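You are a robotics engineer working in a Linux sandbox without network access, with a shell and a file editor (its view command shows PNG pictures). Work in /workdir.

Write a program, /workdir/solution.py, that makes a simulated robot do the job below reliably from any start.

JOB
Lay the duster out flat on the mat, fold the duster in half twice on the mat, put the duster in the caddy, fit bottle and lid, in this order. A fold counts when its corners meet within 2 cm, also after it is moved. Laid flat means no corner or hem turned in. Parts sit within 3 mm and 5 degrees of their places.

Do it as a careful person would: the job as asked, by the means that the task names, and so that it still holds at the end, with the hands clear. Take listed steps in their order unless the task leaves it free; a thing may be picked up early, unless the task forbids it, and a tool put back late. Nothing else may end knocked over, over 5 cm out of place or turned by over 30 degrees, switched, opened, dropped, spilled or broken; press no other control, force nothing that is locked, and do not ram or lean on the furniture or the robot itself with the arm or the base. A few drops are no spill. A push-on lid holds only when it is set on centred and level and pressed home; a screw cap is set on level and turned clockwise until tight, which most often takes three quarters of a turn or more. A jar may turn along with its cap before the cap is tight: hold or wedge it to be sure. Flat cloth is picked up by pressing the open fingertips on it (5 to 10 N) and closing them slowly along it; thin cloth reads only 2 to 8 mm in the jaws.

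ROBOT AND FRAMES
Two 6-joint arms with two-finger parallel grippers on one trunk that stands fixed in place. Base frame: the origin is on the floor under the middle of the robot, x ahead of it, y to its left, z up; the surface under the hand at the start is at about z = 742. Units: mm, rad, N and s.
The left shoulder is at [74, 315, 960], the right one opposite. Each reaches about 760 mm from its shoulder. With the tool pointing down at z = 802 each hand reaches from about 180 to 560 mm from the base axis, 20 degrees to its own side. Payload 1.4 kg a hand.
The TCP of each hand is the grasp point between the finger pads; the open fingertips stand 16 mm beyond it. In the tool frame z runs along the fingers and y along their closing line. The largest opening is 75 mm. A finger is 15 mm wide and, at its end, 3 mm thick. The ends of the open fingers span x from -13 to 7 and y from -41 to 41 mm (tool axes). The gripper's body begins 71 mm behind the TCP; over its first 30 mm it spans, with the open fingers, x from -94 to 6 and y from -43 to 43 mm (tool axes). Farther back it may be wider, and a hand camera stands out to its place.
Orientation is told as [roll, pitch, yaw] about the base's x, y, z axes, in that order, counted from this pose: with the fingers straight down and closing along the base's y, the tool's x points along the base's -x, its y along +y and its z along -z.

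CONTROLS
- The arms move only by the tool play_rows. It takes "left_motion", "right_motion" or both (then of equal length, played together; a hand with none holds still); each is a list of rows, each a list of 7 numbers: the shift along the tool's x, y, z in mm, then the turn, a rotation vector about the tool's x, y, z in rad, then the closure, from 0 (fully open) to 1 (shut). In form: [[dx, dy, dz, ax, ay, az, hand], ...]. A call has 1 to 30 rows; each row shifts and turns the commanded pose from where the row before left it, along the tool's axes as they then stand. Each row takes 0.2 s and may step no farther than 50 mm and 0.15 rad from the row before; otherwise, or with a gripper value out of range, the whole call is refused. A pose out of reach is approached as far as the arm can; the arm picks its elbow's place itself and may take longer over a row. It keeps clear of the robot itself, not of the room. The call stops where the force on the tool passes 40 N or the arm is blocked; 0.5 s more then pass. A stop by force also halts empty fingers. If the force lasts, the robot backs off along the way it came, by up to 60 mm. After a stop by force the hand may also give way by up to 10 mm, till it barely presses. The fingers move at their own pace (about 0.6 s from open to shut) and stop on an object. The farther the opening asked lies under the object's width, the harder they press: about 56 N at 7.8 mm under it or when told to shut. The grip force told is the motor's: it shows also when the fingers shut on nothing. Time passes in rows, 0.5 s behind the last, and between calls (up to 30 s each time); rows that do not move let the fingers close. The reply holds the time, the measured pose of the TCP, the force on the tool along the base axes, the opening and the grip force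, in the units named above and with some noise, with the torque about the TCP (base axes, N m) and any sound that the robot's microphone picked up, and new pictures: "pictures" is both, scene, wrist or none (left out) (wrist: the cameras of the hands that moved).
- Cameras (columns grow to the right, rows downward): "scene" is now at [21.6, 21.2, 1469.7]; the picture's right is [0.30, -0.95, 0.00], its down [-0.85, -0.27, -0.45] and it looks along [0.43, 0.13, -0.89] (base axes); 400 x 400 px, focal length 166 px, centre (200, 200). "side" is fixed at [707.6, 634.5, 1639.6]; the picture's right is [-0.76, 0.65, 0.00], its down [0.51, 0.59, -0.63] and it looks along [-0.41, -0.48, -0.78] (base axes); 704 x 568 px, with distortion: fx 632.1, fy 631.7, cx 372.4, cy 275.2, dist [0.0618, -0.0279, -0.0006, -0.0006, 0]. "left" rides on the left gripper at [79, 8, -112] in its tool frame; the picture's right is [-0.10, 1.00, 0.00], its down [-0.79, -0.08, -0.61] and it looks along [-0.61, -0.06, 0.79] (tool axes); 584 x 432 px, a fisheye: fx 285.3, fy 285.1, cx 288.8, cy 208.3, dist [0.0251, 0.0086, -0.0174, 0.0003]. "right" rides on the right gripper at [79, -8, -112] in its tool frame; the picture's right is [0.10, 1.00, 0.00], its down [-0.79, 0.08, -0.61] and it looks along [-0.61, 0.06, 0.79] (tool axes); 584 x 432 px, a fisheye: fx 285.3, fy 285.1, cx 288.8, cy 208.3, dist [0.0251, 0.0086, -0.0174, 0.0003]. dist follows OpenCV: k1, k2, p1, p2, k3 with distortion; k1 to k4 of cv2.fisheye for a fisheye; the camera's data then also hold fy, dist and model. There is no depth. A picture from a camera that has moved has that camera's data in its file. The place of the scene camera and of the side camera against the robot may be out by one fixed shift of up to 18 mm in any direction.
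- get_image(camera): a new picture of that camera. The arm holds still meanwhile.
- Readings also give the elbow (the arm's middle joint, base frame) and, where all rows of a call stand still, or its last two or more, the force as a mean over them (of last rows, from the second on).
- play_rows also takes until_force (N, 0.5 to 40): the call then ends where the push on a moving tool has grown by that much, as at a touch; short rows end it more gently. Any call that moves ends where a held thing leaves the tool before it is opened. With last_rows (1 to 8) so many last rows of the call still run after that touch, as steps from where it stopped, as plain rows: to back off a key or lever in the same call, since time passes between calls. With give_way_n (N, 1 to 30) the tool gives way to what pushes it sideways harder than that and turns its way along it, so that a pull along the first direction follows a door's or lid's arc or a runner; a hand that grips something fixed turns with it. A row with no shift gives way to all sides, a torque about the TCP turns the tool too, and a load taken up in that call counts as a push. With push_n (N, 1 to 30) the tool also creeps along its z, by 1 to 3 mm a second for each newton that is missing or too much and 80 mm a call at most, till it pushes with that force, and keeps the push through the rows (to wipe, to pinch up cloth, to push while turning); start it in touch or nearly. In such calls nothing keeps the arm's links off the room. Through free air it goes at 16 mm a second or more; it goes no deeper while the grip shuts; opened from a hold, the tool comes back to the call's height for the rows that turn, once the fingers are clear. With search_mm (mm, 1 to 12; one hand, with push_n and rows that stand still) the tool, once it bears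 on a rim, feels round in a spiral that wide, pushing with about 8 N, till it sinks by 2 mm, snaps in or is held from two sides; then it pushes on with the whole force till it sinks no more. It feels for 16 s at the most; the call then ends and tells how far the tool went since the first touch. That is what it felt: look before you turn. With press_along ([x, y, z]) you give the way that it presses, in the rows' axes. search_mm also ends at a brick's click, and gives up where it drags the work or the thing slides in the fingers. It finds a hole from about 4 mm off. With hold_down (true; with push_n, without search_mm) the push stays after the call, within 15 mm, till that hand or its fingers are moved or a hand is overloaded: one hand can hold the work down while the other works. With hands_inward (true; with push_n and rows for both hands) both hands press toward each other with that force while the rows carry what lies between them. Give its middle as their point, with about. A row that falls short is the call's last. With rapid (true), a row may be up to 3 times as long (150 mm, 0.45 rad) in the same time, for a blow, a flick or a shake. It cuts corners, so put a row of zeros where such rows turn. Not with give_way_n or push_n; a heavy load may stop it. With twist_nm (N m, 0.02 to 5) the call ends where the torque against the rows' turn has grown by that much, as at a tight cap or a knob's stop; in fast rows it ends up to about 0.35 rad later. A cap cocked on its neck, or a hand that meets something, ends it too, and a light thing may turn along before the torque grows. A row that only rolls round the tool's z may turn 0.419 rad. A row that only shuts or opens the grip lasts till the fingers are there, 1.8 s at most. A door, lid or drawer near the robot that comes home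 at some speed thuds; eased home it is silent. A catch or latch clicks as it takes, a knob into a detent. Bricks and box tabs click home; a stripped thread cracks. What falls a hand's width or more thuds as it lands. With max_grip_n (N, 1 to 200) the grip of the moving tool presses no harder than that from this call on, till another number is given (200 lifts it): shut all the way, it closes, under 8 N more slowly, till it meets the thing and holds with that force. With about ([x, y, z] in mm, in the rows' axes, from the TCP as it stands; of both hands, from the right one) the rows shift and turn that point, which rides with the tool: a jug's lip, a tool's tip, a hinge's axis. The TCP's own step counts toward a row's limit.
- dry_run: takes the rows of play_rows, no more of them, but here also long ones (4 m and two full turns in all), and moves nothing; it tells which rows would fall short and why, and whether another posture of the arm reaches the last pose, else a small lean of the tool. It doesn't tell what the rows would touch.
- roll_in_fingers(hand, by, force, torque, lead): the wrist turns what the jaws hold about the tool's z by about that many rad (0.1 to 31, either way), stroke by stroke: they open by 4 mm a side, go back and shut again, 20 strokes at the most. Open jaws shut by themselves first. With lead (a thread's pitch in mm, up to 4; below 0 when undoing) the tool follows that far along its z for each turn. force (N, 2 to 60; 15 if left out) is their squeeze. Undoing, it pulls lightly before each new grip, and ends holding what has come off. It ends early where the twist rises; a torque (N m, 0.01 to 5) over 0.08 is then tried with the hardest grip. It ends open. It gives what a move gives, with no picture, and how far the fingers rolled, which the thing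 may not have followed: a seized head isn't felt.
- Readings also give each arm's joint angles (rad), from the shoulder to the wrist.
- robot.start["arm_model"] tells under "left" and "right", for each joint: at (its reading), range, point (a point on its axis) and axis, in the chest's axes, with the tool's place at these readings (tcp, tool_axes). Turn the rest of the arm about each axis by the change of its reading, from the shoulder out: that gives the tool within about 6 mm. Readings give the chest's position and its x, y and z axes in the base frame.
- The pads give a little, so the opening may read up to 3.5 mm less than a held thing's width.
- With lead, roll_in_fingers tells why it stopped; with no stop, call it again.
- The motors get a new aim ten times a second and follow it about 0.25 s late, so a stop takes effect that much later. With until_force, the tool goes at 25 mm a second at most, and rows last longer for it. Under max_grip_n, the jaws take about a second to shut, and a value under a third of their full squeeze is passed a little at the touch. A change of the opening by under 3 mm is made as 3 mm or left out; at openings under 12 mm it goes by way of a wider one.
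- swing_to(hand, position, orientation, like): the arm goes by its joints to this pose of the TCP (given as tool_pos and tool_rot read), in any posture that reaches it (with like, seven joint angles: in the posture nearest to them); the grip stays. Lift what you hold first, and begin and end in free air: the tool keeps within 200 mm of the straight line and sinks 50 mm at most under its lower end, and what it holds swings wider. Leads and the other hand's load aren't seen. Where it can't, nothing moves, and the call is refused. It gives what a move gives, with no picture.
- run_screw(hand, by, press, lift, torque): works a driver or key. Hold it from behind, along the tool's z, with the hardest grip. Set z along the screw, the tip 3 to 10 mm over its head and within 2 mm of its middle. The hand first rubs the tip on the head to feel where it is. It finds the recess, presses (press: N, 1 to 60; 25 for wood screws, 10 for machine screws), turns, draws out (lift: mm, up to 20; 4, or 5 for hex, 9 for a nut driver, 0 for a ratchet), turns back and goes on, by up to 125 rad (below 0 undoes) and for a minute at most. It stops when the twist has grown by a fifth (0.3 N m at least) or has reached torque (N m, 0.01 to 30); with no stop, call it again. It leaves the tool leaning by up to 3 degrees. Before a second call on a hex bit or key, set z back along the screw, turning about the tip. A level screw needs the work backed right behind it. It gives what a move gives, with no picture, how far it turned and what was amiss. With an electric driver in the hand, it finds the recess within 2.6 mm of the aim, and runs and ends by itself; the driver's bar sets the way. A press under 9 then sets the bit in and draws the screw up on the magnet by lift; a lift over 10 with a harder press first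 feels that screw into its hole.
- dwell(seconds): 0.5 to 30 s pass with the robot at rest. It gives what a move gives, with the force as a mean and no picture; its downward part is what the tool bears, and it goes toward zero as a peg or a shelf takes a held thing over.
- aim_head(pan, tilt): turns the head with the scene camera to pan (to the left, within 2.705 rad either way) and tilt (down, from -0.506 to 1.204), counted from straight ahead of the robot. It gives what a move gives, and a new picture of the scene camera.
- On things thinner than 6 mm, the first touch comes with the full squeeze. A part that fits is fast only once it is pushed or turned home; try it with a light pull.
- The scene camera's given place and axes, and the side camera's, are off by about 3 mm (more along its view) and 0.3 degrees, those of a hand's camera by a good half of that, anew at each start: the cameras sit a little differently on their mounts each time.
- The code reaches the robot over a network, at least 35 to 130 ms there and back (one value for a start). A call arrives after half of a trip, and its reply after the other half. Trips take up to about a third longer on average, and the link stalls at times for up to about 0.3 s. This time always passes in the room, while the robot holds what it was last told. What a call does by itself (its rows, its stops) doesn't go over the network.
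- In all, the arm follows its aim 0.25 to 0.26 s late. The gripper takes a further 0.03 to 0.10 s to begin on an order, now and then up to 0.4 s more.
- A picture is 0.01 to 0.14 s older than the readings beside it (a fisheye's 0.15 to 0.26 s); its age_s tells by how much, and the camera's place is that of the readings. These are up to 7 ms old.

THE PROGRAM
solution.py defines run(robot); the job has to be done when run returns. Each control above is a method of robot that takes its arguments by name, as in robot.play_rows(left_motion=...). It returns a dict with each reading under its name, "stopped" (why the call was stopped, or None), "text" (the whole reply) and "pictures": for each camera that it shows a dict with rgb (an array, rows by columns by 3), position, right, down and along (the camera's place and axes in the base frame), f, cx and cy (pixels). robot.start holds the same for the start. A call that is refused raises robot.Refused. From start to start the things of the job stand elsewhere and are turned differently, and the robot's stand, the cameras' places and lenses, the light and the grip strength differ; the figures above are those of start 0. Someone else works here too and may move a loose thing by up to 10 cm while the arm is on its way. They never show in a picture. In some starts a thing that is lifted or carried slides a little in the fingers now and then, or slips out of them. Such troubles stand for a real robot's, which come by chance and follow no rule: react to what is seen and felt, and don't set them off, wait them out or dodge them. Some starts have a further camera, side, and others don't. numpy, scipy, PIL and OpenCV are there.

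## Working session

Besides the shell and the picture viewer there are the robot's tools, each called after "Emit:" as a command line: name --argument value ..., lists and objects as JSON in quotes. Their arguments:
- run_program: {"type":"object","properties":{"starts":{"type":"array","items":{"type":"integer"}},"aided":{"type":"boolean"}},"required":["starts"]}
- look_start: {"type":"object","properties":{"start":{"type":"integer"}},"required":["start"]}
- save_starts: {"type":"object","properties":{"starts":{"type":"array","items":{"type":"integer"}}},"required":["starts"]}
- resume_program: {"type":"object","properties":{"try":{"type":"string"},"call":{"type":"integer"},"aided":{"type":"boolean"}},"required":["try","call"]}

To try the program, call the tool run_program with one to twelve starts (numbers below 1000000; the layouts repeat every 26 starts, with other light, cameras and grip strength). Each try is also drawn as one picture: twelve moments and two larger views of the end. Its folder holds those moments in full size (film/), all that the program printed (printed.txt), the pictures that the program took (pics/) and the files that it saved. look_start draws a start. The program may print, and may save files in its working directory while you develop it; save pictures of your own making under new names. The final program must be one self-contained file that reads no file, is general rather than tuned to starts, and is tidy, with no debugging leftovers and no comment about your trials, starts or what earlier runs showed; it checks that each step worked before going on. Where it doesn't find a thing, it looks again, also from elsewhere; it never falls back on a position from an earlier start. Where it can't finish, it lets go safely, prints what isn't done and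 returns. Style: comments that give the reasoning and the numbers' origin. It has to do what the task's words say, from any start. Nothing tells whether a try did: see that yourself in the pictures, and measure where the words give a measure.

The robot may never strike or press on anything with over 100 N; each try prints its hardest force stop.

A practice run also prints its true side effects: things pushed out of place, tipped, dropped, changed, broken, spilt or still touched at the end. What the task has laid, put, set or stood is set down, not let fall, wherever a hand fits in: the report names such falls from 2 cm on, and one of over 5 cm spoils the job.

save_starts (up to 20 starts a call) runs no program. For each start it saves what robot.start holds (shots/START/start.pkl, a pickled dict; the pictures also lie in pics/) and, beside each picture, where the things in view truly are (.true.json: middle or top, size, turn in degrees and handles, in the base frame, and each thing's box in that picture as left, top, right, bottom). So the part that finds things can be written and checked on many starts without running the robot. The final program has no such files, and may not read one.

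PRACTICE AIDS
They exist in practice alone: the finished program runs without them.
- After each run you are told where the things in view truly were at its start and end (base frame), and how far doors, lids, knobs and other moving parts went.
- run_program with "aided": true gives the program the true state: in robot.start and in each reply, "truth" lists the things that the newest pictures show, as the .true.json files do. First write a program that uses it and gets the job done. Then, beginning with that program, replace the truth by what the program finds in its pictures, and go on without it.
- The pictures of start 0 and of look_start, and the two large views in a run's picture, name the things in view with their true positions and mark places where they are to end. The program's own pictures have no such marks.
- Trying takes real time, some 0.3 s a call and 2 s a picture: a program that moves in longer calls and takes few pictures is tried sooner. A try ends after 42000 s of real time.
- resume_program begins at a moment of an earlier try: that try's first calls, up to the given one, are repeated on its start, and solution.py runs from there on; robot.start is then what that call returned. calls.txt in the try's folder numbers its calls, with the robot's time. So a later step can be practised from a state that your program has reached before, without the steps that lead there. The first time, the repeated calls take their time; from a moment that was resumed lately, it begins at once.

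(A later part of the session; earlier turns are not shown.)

```bash
cd /workdir && ls && wc -l src/*.py && cat build.sh
```

```text
build.sh
caldata.pkl
e1.py
e2.py
e3.py
e4.py
kin.py
ld.py
lib.py
mock.py
mont.py
mot0.py
old
pics
runs
rv.py
shots
show_truth.py
solution.py
src
start0
t1.py
t10.py
t11.py
t12.py
t13.py
t14.py
t15.py
t16.py
t17.py
t18.py
t19.py
t2.py
t20.py
t21.py
t3.py
t4.py
t5.py
t6.py
t7.py
t8.py
t9.py
v
vis.py
vw.py
vw2.py
   66 src/dev.py
  203 src/p1_geometry.py
  182 src/p2_camera.py
  364 src/p3_arm.py
  125 src/p4_looking.py
  175 src/p5_parts_sight.py
  144 src/p6_cloth_sight.py
  341 src/p7_cloth_work.py
  352 src/p8_parts_work.py
 1952 total
#!/bin/bash
cd /workdir
cat src/p[0-9]*.py | grep -v '#DEV$' > lib.py
if [ "$1" = dev ]; then cat src/p[0-9]*.py src/dev.py $2 > solution.py; else cp lib.py solution.py; fi
python3 -c "import ast;ast.parse(open('solution.py').read());ast.parse(open('lib.py').read())"
```

```bash
cd /workdir && cat src/p0*.py src/p1_geometry.py src/p2_camera.py
```

```text
import re

import cv2
import numpy as np
from scipy import ndimage
from scipy.optimize import least_squares
from scipy.spatial.transform import Rotation

# ----------------------------------------------------------------------------
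# Geometry and kinematics (mm, rad)
# ----------------------------------------------------------------------------

MAT_Z = 742.0       # top of the mat, from the task
TABLE_Z = 740.0     # the mat is 2 mm thick
MAT_HALF = 210.0    # the mat is 420 mm square
TIP = 16.0          # the fingertips stand this far beyond the TCP
OPENING = 75.0
UP = np.array([0.0, 0.0, 1.0])
FINGERS_DOWN = np.diag([-1.0, 1.0, -1.0])   # tool axes at roll = pitch = yaw = 0
SIDE = {"left": 1, "right": -1}
OTHER = {"left": "right", "right": "left"}

# Joint ranges of robot.start["arm_model"] (its third joint is locked and left
# out), less a margin for the friction lead that is added to every command.
JOINT_MIN = np.array([-2.50, -1.45, 0.10, -1.49, 0.10, -2.00])
JOINT_MAX = np.array([2.50, 2.00, 2.95, 1.49, 3.04, 2.00])


class Failed(Exception):
    """A step cannot be finished; the text says why."""


class Knocked(Failed):
    """The robot stopped a move because the arm met something."""


def turn(vector):
    return cv2.Rodrigues(np.array(vector, float))[0]


def turn_vector(matrix):
    return Rotation.from_matrix(matrix).as_rotvec()


def norm(v):
    return float(np.linalg.norm(v))


def unit(v):
    return np.asarray(v, float) / max(norm(v), 1e-9)


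def heading(v):
    return float(np.arctan2(v[1], v[0]))


def along(angle):
    return np.array([np.cos(angle), np.sin(angle)])


def wrap(angle, period=2 * np.pi):
    return (angle + period / 2) % period - period / 2


def at(xy, z):
    return np.array([xy[0], xy[1], z], float)


def ramp(value, bad, good):
    """0 at `bad` and beyond, 1 at `good` and beyond."""
    return np.clip((value - bad) / (good - bad), 0, 1)


def cross2(a, b):
    return a[..., 0] * b[..., 1] - a[..., 1] * b[..., 0]


def arm_base(hand):
    """Where the first joint's upright axis passes the shoulder's height."""
    return np.array([60.0, 300.0 * SIDE[hand], 960.0])


def forward(hand, q):
    """TCP, tool axes, and a point and the axis of each joint.

    The link lengths are the distances between the axes in arm_model."""
    s = SIDE[hand]
    links = [((0, 0, 0), (0, 0, -s), q[0]),
             ((20, 0, 0), (0, 1, 0), q[1]),
             ((0, 0, 264), (0, 1, 0), q[2] - np.pi / 2),
             ((245, 0, 60), (0, 1, 0), q[3]),
             ((74, 0, 0), (0, 0, s), q[4] - np.pi / 2),
             ((0, 0, 0), (-s, 0, 0), q[5])]
    p, rot, points, axes = arm_base(hand), np.eye(3), [], []
    for offset, axis, angle in links:
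        p = p + rot @ offset
        points.append(p)
        axes.append(rot @ axis)
        rot = rot @ turn(np.multiply(axis, angle))
    tool = rot @ np.array([[0, 0, 1], [0, 1, 0], [-1, 0, 0]])
    return p + rot @ (166.3, 0, -44), tool, np.array(points), np.array(axes)


def inverse(hand, p, rot):
    """Joint angles (elbow up) and the reach in mm that is left to spare."""
    s = SIDE[hand]
    wrist = p - 44 * rot[:, 0] - 166.3 * rot[:, 2] - arm_base(hand)
    azimuth = heading(wrist)
    out = at(along(azimuth), 0)
    across = np.array([-out[1], out[0], 0.0])
    z = rot[:, 2]
    pitch = np.arctan2(-z[2], z @ out)
    r = np.hypot(*wrist[:2]) - 20 - 74 * np.cos(pitch)
    h = wrist[2] + 74 * np.sin(pitch)
    upper, fore, span = 264.0, np.hypot(245, 60), np.hypot(r, h)
    bend = np.arccos(np.clip((span**2 - upper**2 - fore**2) / (2 * upper * fore), -1, 1))
    shoulder = np.arctan2(r, h) - np.arctan2(fore * np.sin(bend), upper + fore * np.cos(bend))
    elbow = bend + np.arctan2(60, 245)
    x0 = -np.sin(pitch) * out - np.cos(pitch) * UP
    y0 = np.array([z[1] * x0[2] - z[2] * x0[1], z[2] * x0[0] - z[0] * x0[2], z[0] * x0[1] - z[1] * x0[0]])
    roll = np.arctan2(rot[:, 0] @ y0, rot[:, 0] @ x0)
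    q = [-s * azimuth, shoulder, elbow, pitch - shoulder - elbow + np.pi / 2,
         np.pi / 2 + s * np.arcsin(np.clip(z @ across, -1, 1)), -s * roll]
    return np.array(q), upper + fore - span


def reaches(hand, p, rot, spare=14.0, margin=0.07):
    """The margins cover the few mm and degrees by which the true arm differs."""
    q, left = inverse(hand, p, rot)
    return left >= spare and np.all(q >= JOINT_MIN + margin) and np.all(q <= JOINT_MAX - margin)


# Balls that cover a hand, as x, y, z in the tool's axes and radius: from the task's
# figures for the fingers, body and camera, and the pictures for the rest.
HAND_BALLS = np.array([(-8, 0, -22, 24), (-24, 0, -55, 38), (-44, 0, -88, 52), (-44, 52, -80, 26),
                       (-44, -52, -80, 26), (-44, 0, -135, 40), (35, 0, -118, 22), (84, 0, -116, 24)], float)


def balls(hand, q):
    """Balls that cover the hand, wrist and arm at these joint angles: x, y, z, radius."""
    p, rot, points, axes = forward(hand, q)
    shoulder, elbow, wrist, last = points[1:5]
    arm = [last, last + 62 * SIDE[hand] * axes[4]] + [*np.linspace(wrist, elbow, 5), (shoulder + elbow) / 2, shoulder]
    return np.vstack([np.c_[p + HAND_BALLS[:, :3] @ rot.T, HAND_BALLS[:, 3]], np.c_[arm, np.full(len(arm), 44.0)]])


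def gap(a, b):
    """The least distance between two sets of balls."""
    return float((np.linalg.norm(a[:, None, :3] - b[:, :3], axis=2) - a[:, None, 3] - b[:, 3]).min())


def bearing(hand, p):
    return heading(np.asarray(p)[:2] - arm_base(hand)[:2])


def facing(yaw, pitch=0.0):
    """Fingers down, closing across the heading `yaw`, then swung forward by `pitch`.

    The hand's camera is at the back and looks along that heading."""
    return turn(yaw * UP) @ turn([0, -pitch, 0]) @ FINGERS_DOWN


class Stance:
    """Where the middle of the fingertips is (x = -3, z = 16 in the tool) and how the hand faces."""

    def __init__(self, tips, yaw, pitch=0.0):
        self.tips, self.yaw, self.pitch = np.array(tips, float), float(yaw), float(pitch)

    def moved(self, shift):
        return Stance(self.tips + shift, self.yaw, self.pitch)

    def raised_to(self, z):
        return Stance(at(self.tips, z), self.yaw, self.pitch)

    def pointing(self):
        return facing(self.yaw, self.pitch)[:, 2]

    def leant(self, hand, lean):
        rot = turn(at(lean * along(bearing(hand, self.tips) - np.pi / 2), 0)) @ facing(self.yaw, self.pitch)
        return self.tips - rot @ (-3, 0, TIP), rot

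    def lean(self, hand):
        """How far the hand must swing away from its shoulder to get there; None if it cannot."""
        for high in np.arange(0, 1.75, 0.1):
            if reaches(hand, *self.leant(hand, high)):
                low = max(high - 0.1, 0)
                for _ in range(5 if high else 0):
                    middle = (low + high) / 2
                    low, high = (low, middle) if reaches(hand, *self.leant(hand, middle)) else (middle, high)
                return high
        return None

    def pose(self, hand):
        lean = self.lean(hand)
        if lean is None:    # as near as the arm gets
            lean = max(np.arange(0, 1.55, 0.1), key=lambda a: inverse(hand, *self.leant(hand, a))[1])
        return self.leant(hand, lean)


def wrist_yaw(hand, tips, yaw, most=1.8):
    """The yaw nearest to `yaw` that the last joint allows at this place."""
    home = bearing(hand, tips)
    return home + float(np.clip(wrap(yaw - home), -most, most))


# ----------------------------------------------------------------------------
# Cameras and colours
# ----------------------------------------------------------------------------

class View:
    """One picture with its lens and its place."""

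    def __init__(self, picture):
        self.rgb = np.asarray(picture["rgb"])
        self.p = np.array(picture["position"], float)
        axes = np.array([picture["right"], picture["down"], picture["along"]], float)
        self.rot = Rotation.from_matrix(axes.T).as_matrix()
        self.focal = np.array([picture["f"], picture.get("fy", picture["f"])], float)
        self.centre = np.array([picture["cx"], picture["cy"]], float) - 0.5   # pixel middles are whole numbers here
        self.fisheye = np.array(picture["dist"][:4]) if picture.get("model") == "fisheye" else None
        self.smooth = cv2.GaussianBlur(self.rgb.astype(np.float32), (0, 0), 0.7)
        # Shares of red, green and blue don't depend on the light; the 20 calms the noise in the dark.
        self.share = self.smooth / (self.smooth.sum(2, keepdims=True) + 20)

    def _stretch(self, theta):
        return 1 + sum(k * theta ** (2 * i + 2) for i, k in enumerate(self.fisheye))

    def rays(self, uv):
        """Unit rays of pixels, in the camera's axes."""
        m = (np.reshape(uv, (-1, 2)) - self.centre) / self.focal
        radius = np.maximum(np.hypot(*m.T), 1e-9)
        theta = np.arctan(radius)
        if self.fisheye is not None:
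            for _ in range(8):
                theta = radius / self._stretch(theta)
        return np.c_[m * (np.sin(theta) / radius)[:, None], np.cos(theta)]

    def project(self, points):
        c = (np.reshape(points, (-1, 3)) - self.p) @ self.rot
        radius = np.maximum(np.hypot(c[:, 0], c[:, 1]), 1e-9)
        theta = np.minimum(np.arctan2(radius, c[:, 2]), 1.4)
        out = np.tan(theta) if self.fisheye is None else theta * self._stretch(theta)
        return c[:, :2] * (out / radius)[:, None] * self.focal + self.centre

    def on_plane(self, uv, z):
        d = self.rays(uv) @ self.rot.T
        return self.p + d * ((z - self.p[2]) / np.minimum(d[:, 2], -0.02))[:, None]

    def inside(self, uv, border=3):
        """In the frame and, for a fisheye, in its image circle (radius about 305 px)."""
        rows, cols = self.rgb.shape[:2]
        ok = np.all((uv >= border) & (uv <= np.array([cols, rows]) - 1 - border), axis=-1)
        return ok & (np.linalg.norm(uv - self.centre, axis=-1) < 300 - border)

    # The mat has about 0.3 more blue than red in its shares, the bluish-grey table under 0.08.
    def blue(self):
        r, g, b = np.moveaxis(self.share, 2, 0)
        return (b - r > 0.16) & (b - g > 0.07)

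    def yellowness(self):
        """About 0.3 on the duster, 0 on anything grey, below 0 on the mat and the lid."""
        r, g, b = np.moveaxis(self.share, 2, 0)
        return np.minimum(r, g) - b - np.maximum(r - g - 0.1, 0)

    def yellow(self):
        return self.yellowness() > 0.11

    def cyan(self):
        """0 to 1. Of its excess of blue over red, the mat has about 0.44 in green too, the bottle 0.16 more."""
        r, g, b = np.moveaxis(self.share, 2, 0)
        hue, blue = (g - r) / np.maximum(b - r, 0.01), self.blue()
        mat = np.median(hue[blue]) if blue.sum() > 5000 else 0.44
        return ramp(hue - mat, 0.03, 0.13) * ramp(b - r, 0.09, 0.2) * (hue < 0.85)

    def ridges(self):
        """Thin bright lines stand out here, by about 0.17 for the caddy's rim."""
        shade = np.log(self.rgb.sum(2, dtype=np.float32) + 30)
        return cv2.GaussianBlur(shade, (0, 0), 0.8) - cv2.GaussianBlur(shade, (0, 0), 2.5)

    def red(self):
        r, g, b = np.moveaxis(self.share, 2, 0)
        return (r - g > 0.10) & (g - b < 0.06)

    def grey(self):
        return np.ptp(self.share, axis=2) < 0.12


def hand_camera(hand):
    """Place and axes of a hand's camera in its tool frame, as the task gives them."""
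    s = SIDE[hand]
    axes = np.array([[-0.10 * s, 1.0, 0.0], [-0.79, -0.08 * s, -0.61], [-0.61, -0.06 * s, 0.79]])
    return np.array([79.0, 8.0 * s, -112.0]), Rotation.from_matrix(axes.T).as_matrix()


def behind_gripper(uv, width):
    """Which pixels of a hand's picture its own gripper may hide (outline read off the pictures)."""
    across, v = np.abs(uv[..., 0] - 290), uv[..., 1]
    inner = width * 0.98   # the fingertips part by about 2 px for each mm of opening
    finger = (v > 155) & (across > 0.85 * inner - 8) & (across < inner + 14 + (v - 155) * (0.6 + width / 220))
    return finger | ((v > 285) & (across < 215))


def sample(image, uv):
    return ndimage.map_coordinates(image, [uv[..., 1], uv[..., 0]], order=1, mode="nearest")


def blobs(mask, least):
    """The connected parts of a mask with at least so many pixels, largest first."""
    count, labels, stats, _ = cv2.connectedComponentsWithStats(mask.astype(np.uint8))
    order = sorted(range(1, count), key=lambda i: -stats[i, cv2.CC_STAT_AREA])
    return [labels == i for i in order if stats[i, cv2.CC_STAT_AREA] >= least]


def outline(mask, step=2):
    """Points on the outer border of a mask, with their outward normals."""
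    contours, _ = cv2.findContours(mask.astype(np.uint8), cv2.RETR_EXTERNAL, cv2.CHAIN_APPROX_NONE)
    uv = np.vstack([c[::step, 0] for c in contours] + [np.zeros((0, 2))]).astype(float)
    soft = cv2.GaussianBlur(mask.astype(np.float32), (0, 0), 2.5)
    normal = -np.c_[sample(cv2.Sobel(soft, -1, 1, 0), uv), sample(cv2.Sobel(soft, -1, 0, 1), uv)]
    return uv, normal / (np.linalg.norm(normal, axis=1, keepdims=True) + 1e-9)


def sharpen_edge(image, uv, normal):
    """Moves border points along their normals to where `image` rises most."""
    steps = np.arange(-3.5, 4.6, 0.5)
    profile = sample(image, uv[:, None] + steps[:, None] * normal[:, None])
    rise = np.maximum(np.diff(profile, axis=1), 0) ** 2
    return uv + normal * ((rise @ (steps[1:] - 0.25)) / (rise.sum(1) + 1e-9))[:, None]


class Square:
    """A level square, such as the mat or the caddy's rim; with two halves, a rectangle."""

    def __init__(self, centre, yaw, half):
        self.centre, self.yaw, self.half = np.array(centre[:2], float), float(yaw), np.array(half, float)
        self.axes = np.array([along(yaw), along(yaw + np.pi / 2)])

    def local(self, points):
        return (np.asarray(points)[..., :2] - self.centre) @ self.axes.T

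    def place(self, local):
        return self.centre + np.asarray(local, float) @ self.axes

    def outside(self, points):
        """How far points lie outside the nearest side (below 0 inside)."""
        return (np.abs(self.local(points)) - self.half).max(-1)

    def distance(self, points):
        return np.linalg.norm(np.maximum(np.abs(self.local(points)) - self.half, 0), axis=-1)

    def nearest(self, point, margin):
        """The place nearest to the point that lies this far inside."""
        play = np.maximum(self.half - margin, 0)
        return self.place(np.clip(self.local(point), -play, play))

    def side_of(self, points):
        """0 to 3 for the side that each point lies at."""
        q = self.local(points)
        return np.where(np.abs(q[:, 0]) > np.abs(q[:, 1]), 2 * (q[:, 0] < 0), 1 + 2 * (q[:, 1] < 0))

    def corners(self):
        return self.place(self.half * np.array([[-1, -1], [1, -1], [1, 1], [-1, 1]]))


def mat_border(view):
    """Pixels where the blue mat meets the bare table, to a fraction of a pixel."""
    blue = cv2.morphologyEx(view.blue().astype(np.uint8), cv2.MORPH_OPEN, np.ones((3, 3)))
    parts = blobs(blue, 0.003 * blue.size)
    if not parts:
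        return np.zeros((0, 2))
    uv, normal = outline(np.any(parts, axis=0), 2 if view.fisheye is not None else 1)
    beyond, within, red = uv + 4 * normal, uv - 4 * normal, view.smooth[..., 0]
    ok = view.inside(beyond) & (sample(view.grey().astype(np.float32), beyond) > 0.9)
    ok &= sample(red, beyond) > 1.35 * sample(red, within) + 5   # the table is lighter, the gripper darker
    return sharpen_edge(0.6 * red + 0.4 * view.smooth[..., 1], uv[ok], normal[ok])


def border_misfit(square, z, rays, p, rot):
    """About how many radians each ray misses the square's nearest side by, and its point."""
    d = rays @ rot.T
    dive = np.minimum(d[:, 2], -0.05)
    length = (z - p[2]) / dive
    points = p + d * length[:, None]
    crossing = np.sum(d[:, :2] * square.axes[square.side_of(points) % 2], axis=1)
    return square.outside(points) / length * -dive / np.hypot(dive, crossing), pointscat: 'src/p0*.py': No such file or directory
```

```bash
cd /workdir && cat src/p3_arm.py
```

```text
# ----------------------------------------------------------------------------
# The arms: self-calibration on the mat, and moves that allow for friction
# ----------------------------------------------------------------------------

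class Calibration:
    """Kalman filter for how an arm truly stands, given its readings.

    The readings are off by up to 6 degrees. Every hand picture that shows the
    mat's edges tells the camera's true pose, and so trains this model. All
    places in the program are thereby counted from the mat.

    Unknowns, as (mean, spread), from fits of this model to the arms:"""

    PRIOR = np.array(
        [(0, .015), (0, .02), (0, .02), (0, .05), (0, .05), (0, .06)]              # joint offsets, rad
        + [(.42, .15), (.08, .05), (.05, .05), (.07, .1), (.15, .1), (.12, .1)]    # twist per rad of lag
        + [(0, 1e-6), (.0008, .0005), (0, .0015), (.007, .004), (.008, .01), (.004, .01)]  # sag per N m
        + [(0, 1.5), (0, 1.5), (0, 4), (0, .003), (0, .003), (0, .003)]            # tool shift and turn
        + [(6, 14), (0, 14), (0, 5), (0, .008), (-.015, .008)])                    # base shift and lean
    UNMODELLED = np.diag(np.square([0.8, 0.8, 0.6, 0.002, 0.002, 0.002]))          # what such fits leave

    def __init__(self, hand):
        self.hand = hand
        self.mean = self.PRIOR[:, 0].copy()
        self.cov = np.diag(self.PRIOR[:, 1] ** 2)

    def pose(self, q, lag):
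        """The true TCP and tool axes, and how they change with the unknowns."""
        p, rot, points, axes = forward(self.hand, q)
        # Rough masses (kg) of the links and the hand; only the trend with posture matters.
        masses = [(1, points[1:3].mean(0), 1.2), (2, points[2:4].mean(0), 1.0),
                  (4, points[4], 0.85), (5, p - rot @ (30, 0, 95), 0.8)]
        load = 9.81e-3 * sum(m * (np.arange(6) <= link) * cross2(c - points, axes) for link, c, m in masses)
        m = self.mean
        p, rot, points, axes = forward(self.hand, q + m[:6] + m[6:12] * lag + m[12:18] * load)
        joints = np.vstack([np.cross(axes, p - points).T, axes.T])
        arm, lean = p + rot @ m[18:21] - points[0], turn([m[27], m[28], 0])
        base = np.vstack([np.c_[np.eye(3), np.cross(np.eye(3)[:2], arm).T], np.c_[np.zeros((3, 3)), np.eye(3)[:, :2]]])
        slope = np.hstack([joints, joints * lag, joints * load, np.kron(np.eye(2), rot), base])
        return points[0] + m[24:27] + lean @ arm, lean @ rot @ turn(m[21:24]), slope

    def joints_for(self, p, rot):
        """The readings at which the tool truly has this pose."""
        aim_p, aim_rot = p, rot
        for _ in range(3):
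            q = np.clip(inverse(self.hand, aim_p, aim_rot)[0], JOINT_MIN, JOINT_MAX)
            true_p, true_rot, _ = self.pose(q, np.zeros(6))
            read_p, read_rot = forward(self.hand, q)[:2]
            aim_p, aim_rot = p + read_p - true_p, rot @ true_rot.T @ read_rot
        return np.clip(inverse(self.hand, aim_p, aim_rot)[0], JOINT_MIN, JOINT_MAX)

    def correct(self, view, read, q, lag, mat):
        """Gives the view its true place, and the tool's as view.tool; learns from the mat's edges, if given."""
        p, rot, slope = self.pose(q, lag)
        offset, mount = read[1].T @ (view.p - read[0]), read[1].T @ view.rot
        rays = []
        if mat is not None:
            rays = view.rays(mat_border(view))
            rays = rays[np.abs(mat.outside(border_misfit(mat, MAT_Z, rays, p + rot @ offset, rot @ mount)[1])) < 90]
        spread = slope @ self.cov @ slope.T + self.UNMODELLED
        whiten = np.linalg.cholesky(np.linalg.inv(spread)).T
        x, view.support = np.zeros(6), 0

        def misfit(x):
            tool = turn(x[3:]) @ rot
            return view.focal[0] * border_misfit(mat, MAT_Z, rays, p + x[:3] + tool @ offset, tool @ mount)[0]

        def slope_at(x):
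            steps = np.diag([0.1] * 3 + [0.0003] * 3)
            return np.array([(misfit(x + s) - misfit(x - s)) / (2 * s.sum()) for s in steps]).T

        if len(rays) >= 30:
            # Neighbouring border points err together, so each counts as if good to 1 px only.
            first = np.clip(view.focal[0] * np.sqrt(np.trace(spread[3:, 3:])) + 2, 3, 25)
            for width in np.repeat(np.geomspace(first, 0.7, 5), 3):
                r, grad = misfit(x), slope_at(x)
                # What hides the mat gives false edges inside it, never outside.
                weight = 1 / (1 + (r / width / np.where(r > 0, 1 + width / 8, 1)) ** 2) ** 2 / max(width / 2, 1) ** 2
                info = grad.T @ (weight[:, None] * grad)
                pull = grad.T @ (weight * (grad @ x - r))
                x = np.linalg.solve(info + whiten.T @ whiten, pull)
            r = misfit(x)
            support = int(np.sum(np.abs(r) < 0.8))
            if support >= max(25, 0.4 * len(r)) and np.mean(r > 2.5) < 0.08 and norm(whiten @ x) < 7:
                view.support = support
                gain = self.cov @ slope.T @ whiten.T @ whiten
                self.mean += gain @ x
                self.cov -= gain @ (spread - np.linalg.inv(info + whiten.T @ whiten)) @ gain.T
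            else:
                x = np.zeros(6)
        view.tool = p + x[:3], turn(x[3:]) @ rot
        view.p, view.rot = view.tool[0] + view.tool[1] @ offset, view.tool[1] @ mount
        view.surprise = x


class Arm:
    # Friction leaves each joint about this far short of its command (readings against commands).
    FRICTION = np.array([0.005, 0.018, 0.016, 0.011, 0.010, 0.009])
    STIFFNESS = np.array([80.0, 80.0, 80.0, 10.0, 10.0, 10.0])   # N m / rad; agrees with the force readings

    def __init__(self, hand, reply):
        self.hand = hand
        self.calibration = Calibration(hand)
        self.closure = 0.0
        self.take(reply)
        self.anchor()

    def take(self, reply):
        rot = Rotation.from_euler("xyz", reply[self.hand + "_tool_rot"]).as_matrix() @ FINGERS_DOWN
        self.read = np.array(reply[self.hand + "_tool_pos"], float), rot
        self.q = inverse(self.hand, *self.read)[0]
        self.width = reply[self.hand + "_width"]
        self.force = np.array(reply.get(self.hand + "_mean force", reply[self.hand + "_force"]), float)

    def anchor(self):
        """Takes the present readings for the commanded pose."""
        self.sent, self.aim, self.lead = self.read, self.q.copy(), np.zeros(6)
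        self.goal, self.stance = self.pose(), None

    def lag(self):
        return np.clip(self.q - inverse(self.hand, *self.sent)[0], -0.04, 0.04)

    def pose(self):
        return self.calibration.pose(self.q, self.lag())[:2]

    def tips(self):
        p, rot = self.pose()
        return p + rot @ (-3, 0, TIP)

    def command(self, q):
        """Joint command that brings the arm to q: it leads by the friction, the way each joint goes."""
        step = q - self.aim
        moving = np.abs(step) > 0.0015
        self.lead = np.where(moving, np.sign(step) * self.FRICTION, self.lead)
        self.aim = np.where(moving, q, self.aim)
        return q + self.lead

    def pushing(self, pose, force, point=(-3, 0, TIP)):
        """Joint command for a pose in which a point of the tool bears on something: it bends the soft joints just so far."""
        self.goal, q = pose, self.calibration.joints_for(*pose)
        p, rot, points, axes = forward(self.hand, q)
        return self.command(q + np.cross(axes, p + rot @ point - points) @ force / 1000 / self.STIFFNESS)

    def row_to(self, q, closure):
        p, rot = forward(self.hand, q)[:2]
        row = [*(self.sent[1].T @ (p - self.sent[0])), *turn_vector(self.sent[1].T @ rot), closure]
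        self.sent = p, rot
        return [float(v) for v in row]


def rest_stance(hand):
    """Up and out to the side, out of the other hand's way and of the head's view."""
    return Stance((280, 400 * SIDE[hand], 965), 0, 0.15)


def raised(hand, p, rot):
    """This pose moved up over everything on the table, and inward where the reach asks for it."""
    inward = -at(along(bearing(hand, p)), 0)
    for back in range(0, 120, 15):
        higher = at(p, max(p[2], 915)) + back * inward
        if reaches(hand, higher, rot, spare=5, margin=0):
            return higher, rot
    return p, rot


def rows_needed(hand, q0, q1):
    """A row may go 50 mm and 0.15 rad at most; the fastest eighth of the move sets the pace.

    Shoulder and elbow lift the arm's weight, and fall behind if asked for more than 0.1 rad a row."""
    poses = [forward(hand, q)[:2] for q in np.linspace(q0, q1, 9)]
    pace = max(max(norm(p1 - p0) / 46, norm(turn_vector(rot0.T @ rot1)) / 0.138)
               for (p0, rot0), (p1, rot1) in zip(poses, poses[1:]))
    return max(1, int(np.ceil(8 * pace)), int(np.ceil((np.abs(q1 - q0) / (.14, .1, .1, .16, .16, .16)).max())))


def straight(starts, legs):
    """Poses on straight lines from stance to stance; each leg is ({hand: stance}, mm to a row)."""
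    paths = {hand: [] for hand in legs[0][0]}
    for goals, step in legs:
        # The yaw is counted from the arm's bearing, so it never passes the last joint's end stops.
        ends = {hand: [np.r_[s.tips, wrap(s.yaw - bearing(hand, s.tips)), s.pitch] for s in (starts[hand], goal)]
                for hand, goal in goals.items()}
        count = int(np.ceil(max(max(norm((b - a)[:3]) / step, norm((b - a)[3:]) / 0.12, 1) for a, b in ends.values())))
        for hand, (a, b) in ends.items():
            paths[hand] += [Stance(x[:3], x[3] + bearing(hand, x), x[4]).pose(hand)
                            for x in np.linspace(a, b, count + 1)[1:]]
        starts = goals
    return paths


class Rig:
    """Both arms and the cameras. Poses given to it are true ones: (TCP, tool axes)."""

    # The beam that carries the arms, as a box (footprint, top); measured in the side pictures.
    BEAM = Square((-360, 0), 0, 500), 885.0

    def __init__(self, robot):
        self.robot = robot
        self.arms = {hand: Arm(hand, robot.start) for hand in SIDE}
        self.mat = None
        self.floor = None   # the part of the mat that is clear of other things
        self.room = {}      # further boxes to keep out of, by name

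    def take(self, reply):
        for arm in self.arms.values():
            arm.take(reply)
        return reply

    def angles(self, hand):
        return inverse(hand, *self.arms[hand].goal)[0]

    def room_gap(self, shape):
        """How clear one arm's balls are of the table, the boxes and its own shoulder."""
        gaps = [gap(shape[:8], shape[-2:]), (shape[1:, 2] - shape[1:, 3]).min() - MAT_Z]
        for square, top in [*self.room.values(), self.BEAM]:
            gaps.append((np.hypot(square.distance(shape), np.maximum(shape[:, 2] - top, 0)) - shape[:, 3])[:-1].min())
        return min(gaps)

    def clearance(self, angles):
        """The least gap in mm with these hands at these joint angles, and the other as it stands."""
        shapes = {hand: balls(hand, angles[hand] if hand in angles else self.angles(hand)) for hand in SIDE}
        return min(gap(*shapes.values()) - 12, *(self.room_gap(shapes[hand]) for hand in angles))

    def path_clearance(self, paths):
        return min(self.clearance({hand: inverse(hand, *pose)[0] for hand, pose in zip(paths, poses)})
                   for poses in zip(*paths.values()))

    def play(self, commands, still=0, **options):
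        """Plays joint commands, given for each hand as a list of (angles, closure)."""
        steps = {hand: [] for hand in commands}
        last = {hand: inverse(hand, *self.arms[hand].sent)[0] for hand in commands}
        for step in zip(*commands.values()):
            parts = max(rows_needed(hand, last[hand], q) for hand, (q, _) in zip(commands, step))
            for hand, (q, closure) in zip(commands, step):
                steps[hand] += [(between, closure) for between in np.linspace(last[hand], q, parts + 1)[1:]]
                last[hand], self.arms[hand].closure = q, closure
        for hand in commands:
            steps[hand] += [(last[hand], self.arms[hand].closure)] * still
        for first in range(0, len(steps[hand]), 30):
            rows = {hand + "_motion": [self.arms[hand].row_to(*step) for step in steps[hand][first:first + 30]]
                    for hand in commands}
            stopped = self.take(self.robot.play_rows(**rows, **options))["stopped"]
            if not stopped:
                continue
            for hand in commands:   # after a stop the robot commands the pose that it measures
                self.arms[hand].sent = self.arms[hand].read
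            if "left the tool" not in stopped:
                for hand in commands:
                    self.arms[hand].anchor()
                raise Knocked(stopped)
            # Cloth that shifts between closing jaws stops a call too, so go on; the caller checks its grip.
            row = re.search(r"row (\d+)", stopped)
            done = min(first + (int(row.group(1)) if row else 30), len(steps[hand]) - 1)
            return self.play({hand: steps[hand][done:] for hand in commands}, **options)

    def follow(self, paths, still=0, **options):
        """Goes through the poses of each hand's path by the joints, a row or more to each."""
        commands = {}
        for hand, path in paths.items():
            arm = self.arms[hand]
            commands[hand] = [(arm.command(arm.calibration.joints_for(*pose)), arm.closure) for pose in path]
            arm.goal = path[-1]
        self.play(commands, still, **options)

    def swing(self, goals, still=0):
        """By the joints to these poses or stances, round about if the straight way is not clear."""
        poses = {hand: goal.pose(hand) if isinstance(goal, Stance) else goal for hand, goal in goals.items()}
        now = {hand: self.arms[hand].goal for hand in goals}
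        rest = {hand: rest_stance(hand).pose(hand) for hand in goals}
        risen, above = ({hand: raised(hand, *where[hand]) for hand in goals} for where in (now, poses))
        routes = [[], [above], [risen], [risen, above]]
        routes += [[risen, {**risen, hand: above[hand]}, above] for hand in goals]
        routes += [[risen, rest, {**rest, hand: above[hand]}, above] for hand in goals]

        def least_gap(route):
            stops = [np.array([inverse(hand, *stop[hand])[0] for hand in goals]) for stop in [now] + route + [poses]]
            return min(self.clearance(dict(zip(goals, q))) for a, b in zip(stops, stops[1:]) for q in np.linspace(a, b, 12))

        enough = min(5, *(self.path_clearance({hand: [end[hand]] for hand in goals}) - 3 for end in (now, poses)))
        route = next((route for route in routes if least_gap(route) >= enough), None)
        if route is None:
            route = max(routes, key=least_gap)
            if least_gap(route) < enough - 25:   # more than the balls and boxes have to spare
                raise Failed("no clear way for the arm")
        for hand, goal in goals.items():
            self.arms[hand].stance = goal if isinstance(goal, Stance) else None
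        self.follow({hand: [stop[hand] for stop in route + [poses]] for hand in goals}, still)

    def line(self, *legs, still=0, **options):
        """Straight from stance to stance; each leg is ({hand: stance}, mm to a row)."""
        paths = straight({hand: arm.stance for hand, arm in self.arms.items()}, legs)
        for hand, stance in legs[-1][0].items():
            self.arms[hand].stance = stance
        self.follow(paths, still, **options)

    def shifted(self, hands, shift):
        return {hand: self.arms[hand].stance.moved(shift) for hand in hands}

    def press(self, hands, force, still=1):
        """Leans the fingertips on what is under them."""
        self.play({hand: [(self.arms[hand].pushing(self.arms[hand].goal, -share * force * UP), self.arms[hand].closure)
                          for share in (0.5, 1)] for hand in hands}, still)

    def rub(self, shifts, widths, force, rows, still=1):
        """Slides the hands by these shifts with a downward force, while the jaws go to these openings."""
        commands = {}
        for hand, shift in shifts.items():
            arm = self.arms[hand]
            closures = np.linspace(arm.closure, 1 - widths[hand] / OPENING, rows + 1)[1:]
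            # Small steps under 12 mm would go by way of a wider opening, so that part is one step.
            closures[:-1] = np.minimum(closures[:-1], 0.8)
            # A row that only works the jaws may last 1.8 s; with a hair of roll it lasts 0.2 s.
            commands[hand] = [(arm.pushing(arm.stance.moved(shift * (i + 1) / rows).pose(hand), -force * UP)
                               + (0, 0, 0, 0, 0, 0.002 * ((rows - i) % 2 == 0)), float(closure))
                              for i, closure in enumerate(closures)]
            arm.stance = arm.stance.moved(shift)
        self.play(commands, still)

    def settle(self, hands, within=2.0, tries=3):
        """Takes out what friction has left between each hand and its goal."""
        for _ in range(tries):
            commands = {}
            for hand in hands:
                arm = self.arms[hand]
                p, rot = arm.pose()
                if norm(p - arm.goal[0]) + 100 * norm(turn_vector(rot @ arm.goal[1].T)) <= within + 0.5:
                    continue
                error = arm.calibration.joints_for(*arm.goal) - arm.calibration.joints_for(p, rot)
                lead, way = inverse(hand, *arm.sent)[0] - arm.q, np.sign(error)
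                # A joint that is pushed the right way already needs the rest of the way on top;
                # one that must turn back needs its friction the other way as well.
                moving = np.abs(error) > np.array([1, 1, 1, 2, 2, 4]) * 0.001
                arm.lead = np.where(moving, way * np.maximum(way * lead, 0.85 * Arm.FRICTION), lead)
                arm.aim = arm.q + error * moving
                commands[hand] = [(arm.aim + arm.lead, arm.closure)]
            if not commands:
                return
            self.play(commands, still=1)

    def grip(self, widths, still=0, **options):
        """Moves the jaws to these openings; the row lasts until they are there."""
        self.play({hand: [(inverse(hand, *self.arms[hand].sent)[0], 1 - width / OPENING)]
                   for hand, width in widths.items()}, still, **options)

    def look(self, hand, learn=True):
        """A picture from a hand at rest, with its true place. learn=False leaves the calibration alone."""
        arm = self.arms[hand]
        for _ in range(4):
            view = View(self.robot.get_image(camera=hand)["pictures"][hand])
            # A picture is older than its given place, so it is of use only if the arm had come to rest.
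            if norm(view.p - arm.read[0] - arm.read[1] @ hand_camera(hand)[0]) < 2.5:
                break
            say('stale', norm(view.p - arm.read[0] - arm.read[1] @ hand_camera(hand)[0])) #DEV
            self.take(self.robot.dwell(seconds=0.5))
        arm.calibration.correct(view, arm.read, arm.q, arm.lag(), self.mat if learn else None)
        rows, cols = view.rgb.shape[:2]
        covered = behind_gripper(np.stack(np.meshgrid(np.arange(cols), np.arange(rows)), -1), arm.width).astype(np.uint8)
        for *centre, radius in balls(OTHER[hand], self.angles(OTHER[hand])):
            size = view.focal[0] * (radius + 15) / max(norm(centre - view.p), 100)
            cv2.circle(covered, tuple(int(x) for x in view.project(centre)[0]), int(size), 1, -1)
        view.covered = covered > 0
        return view
```

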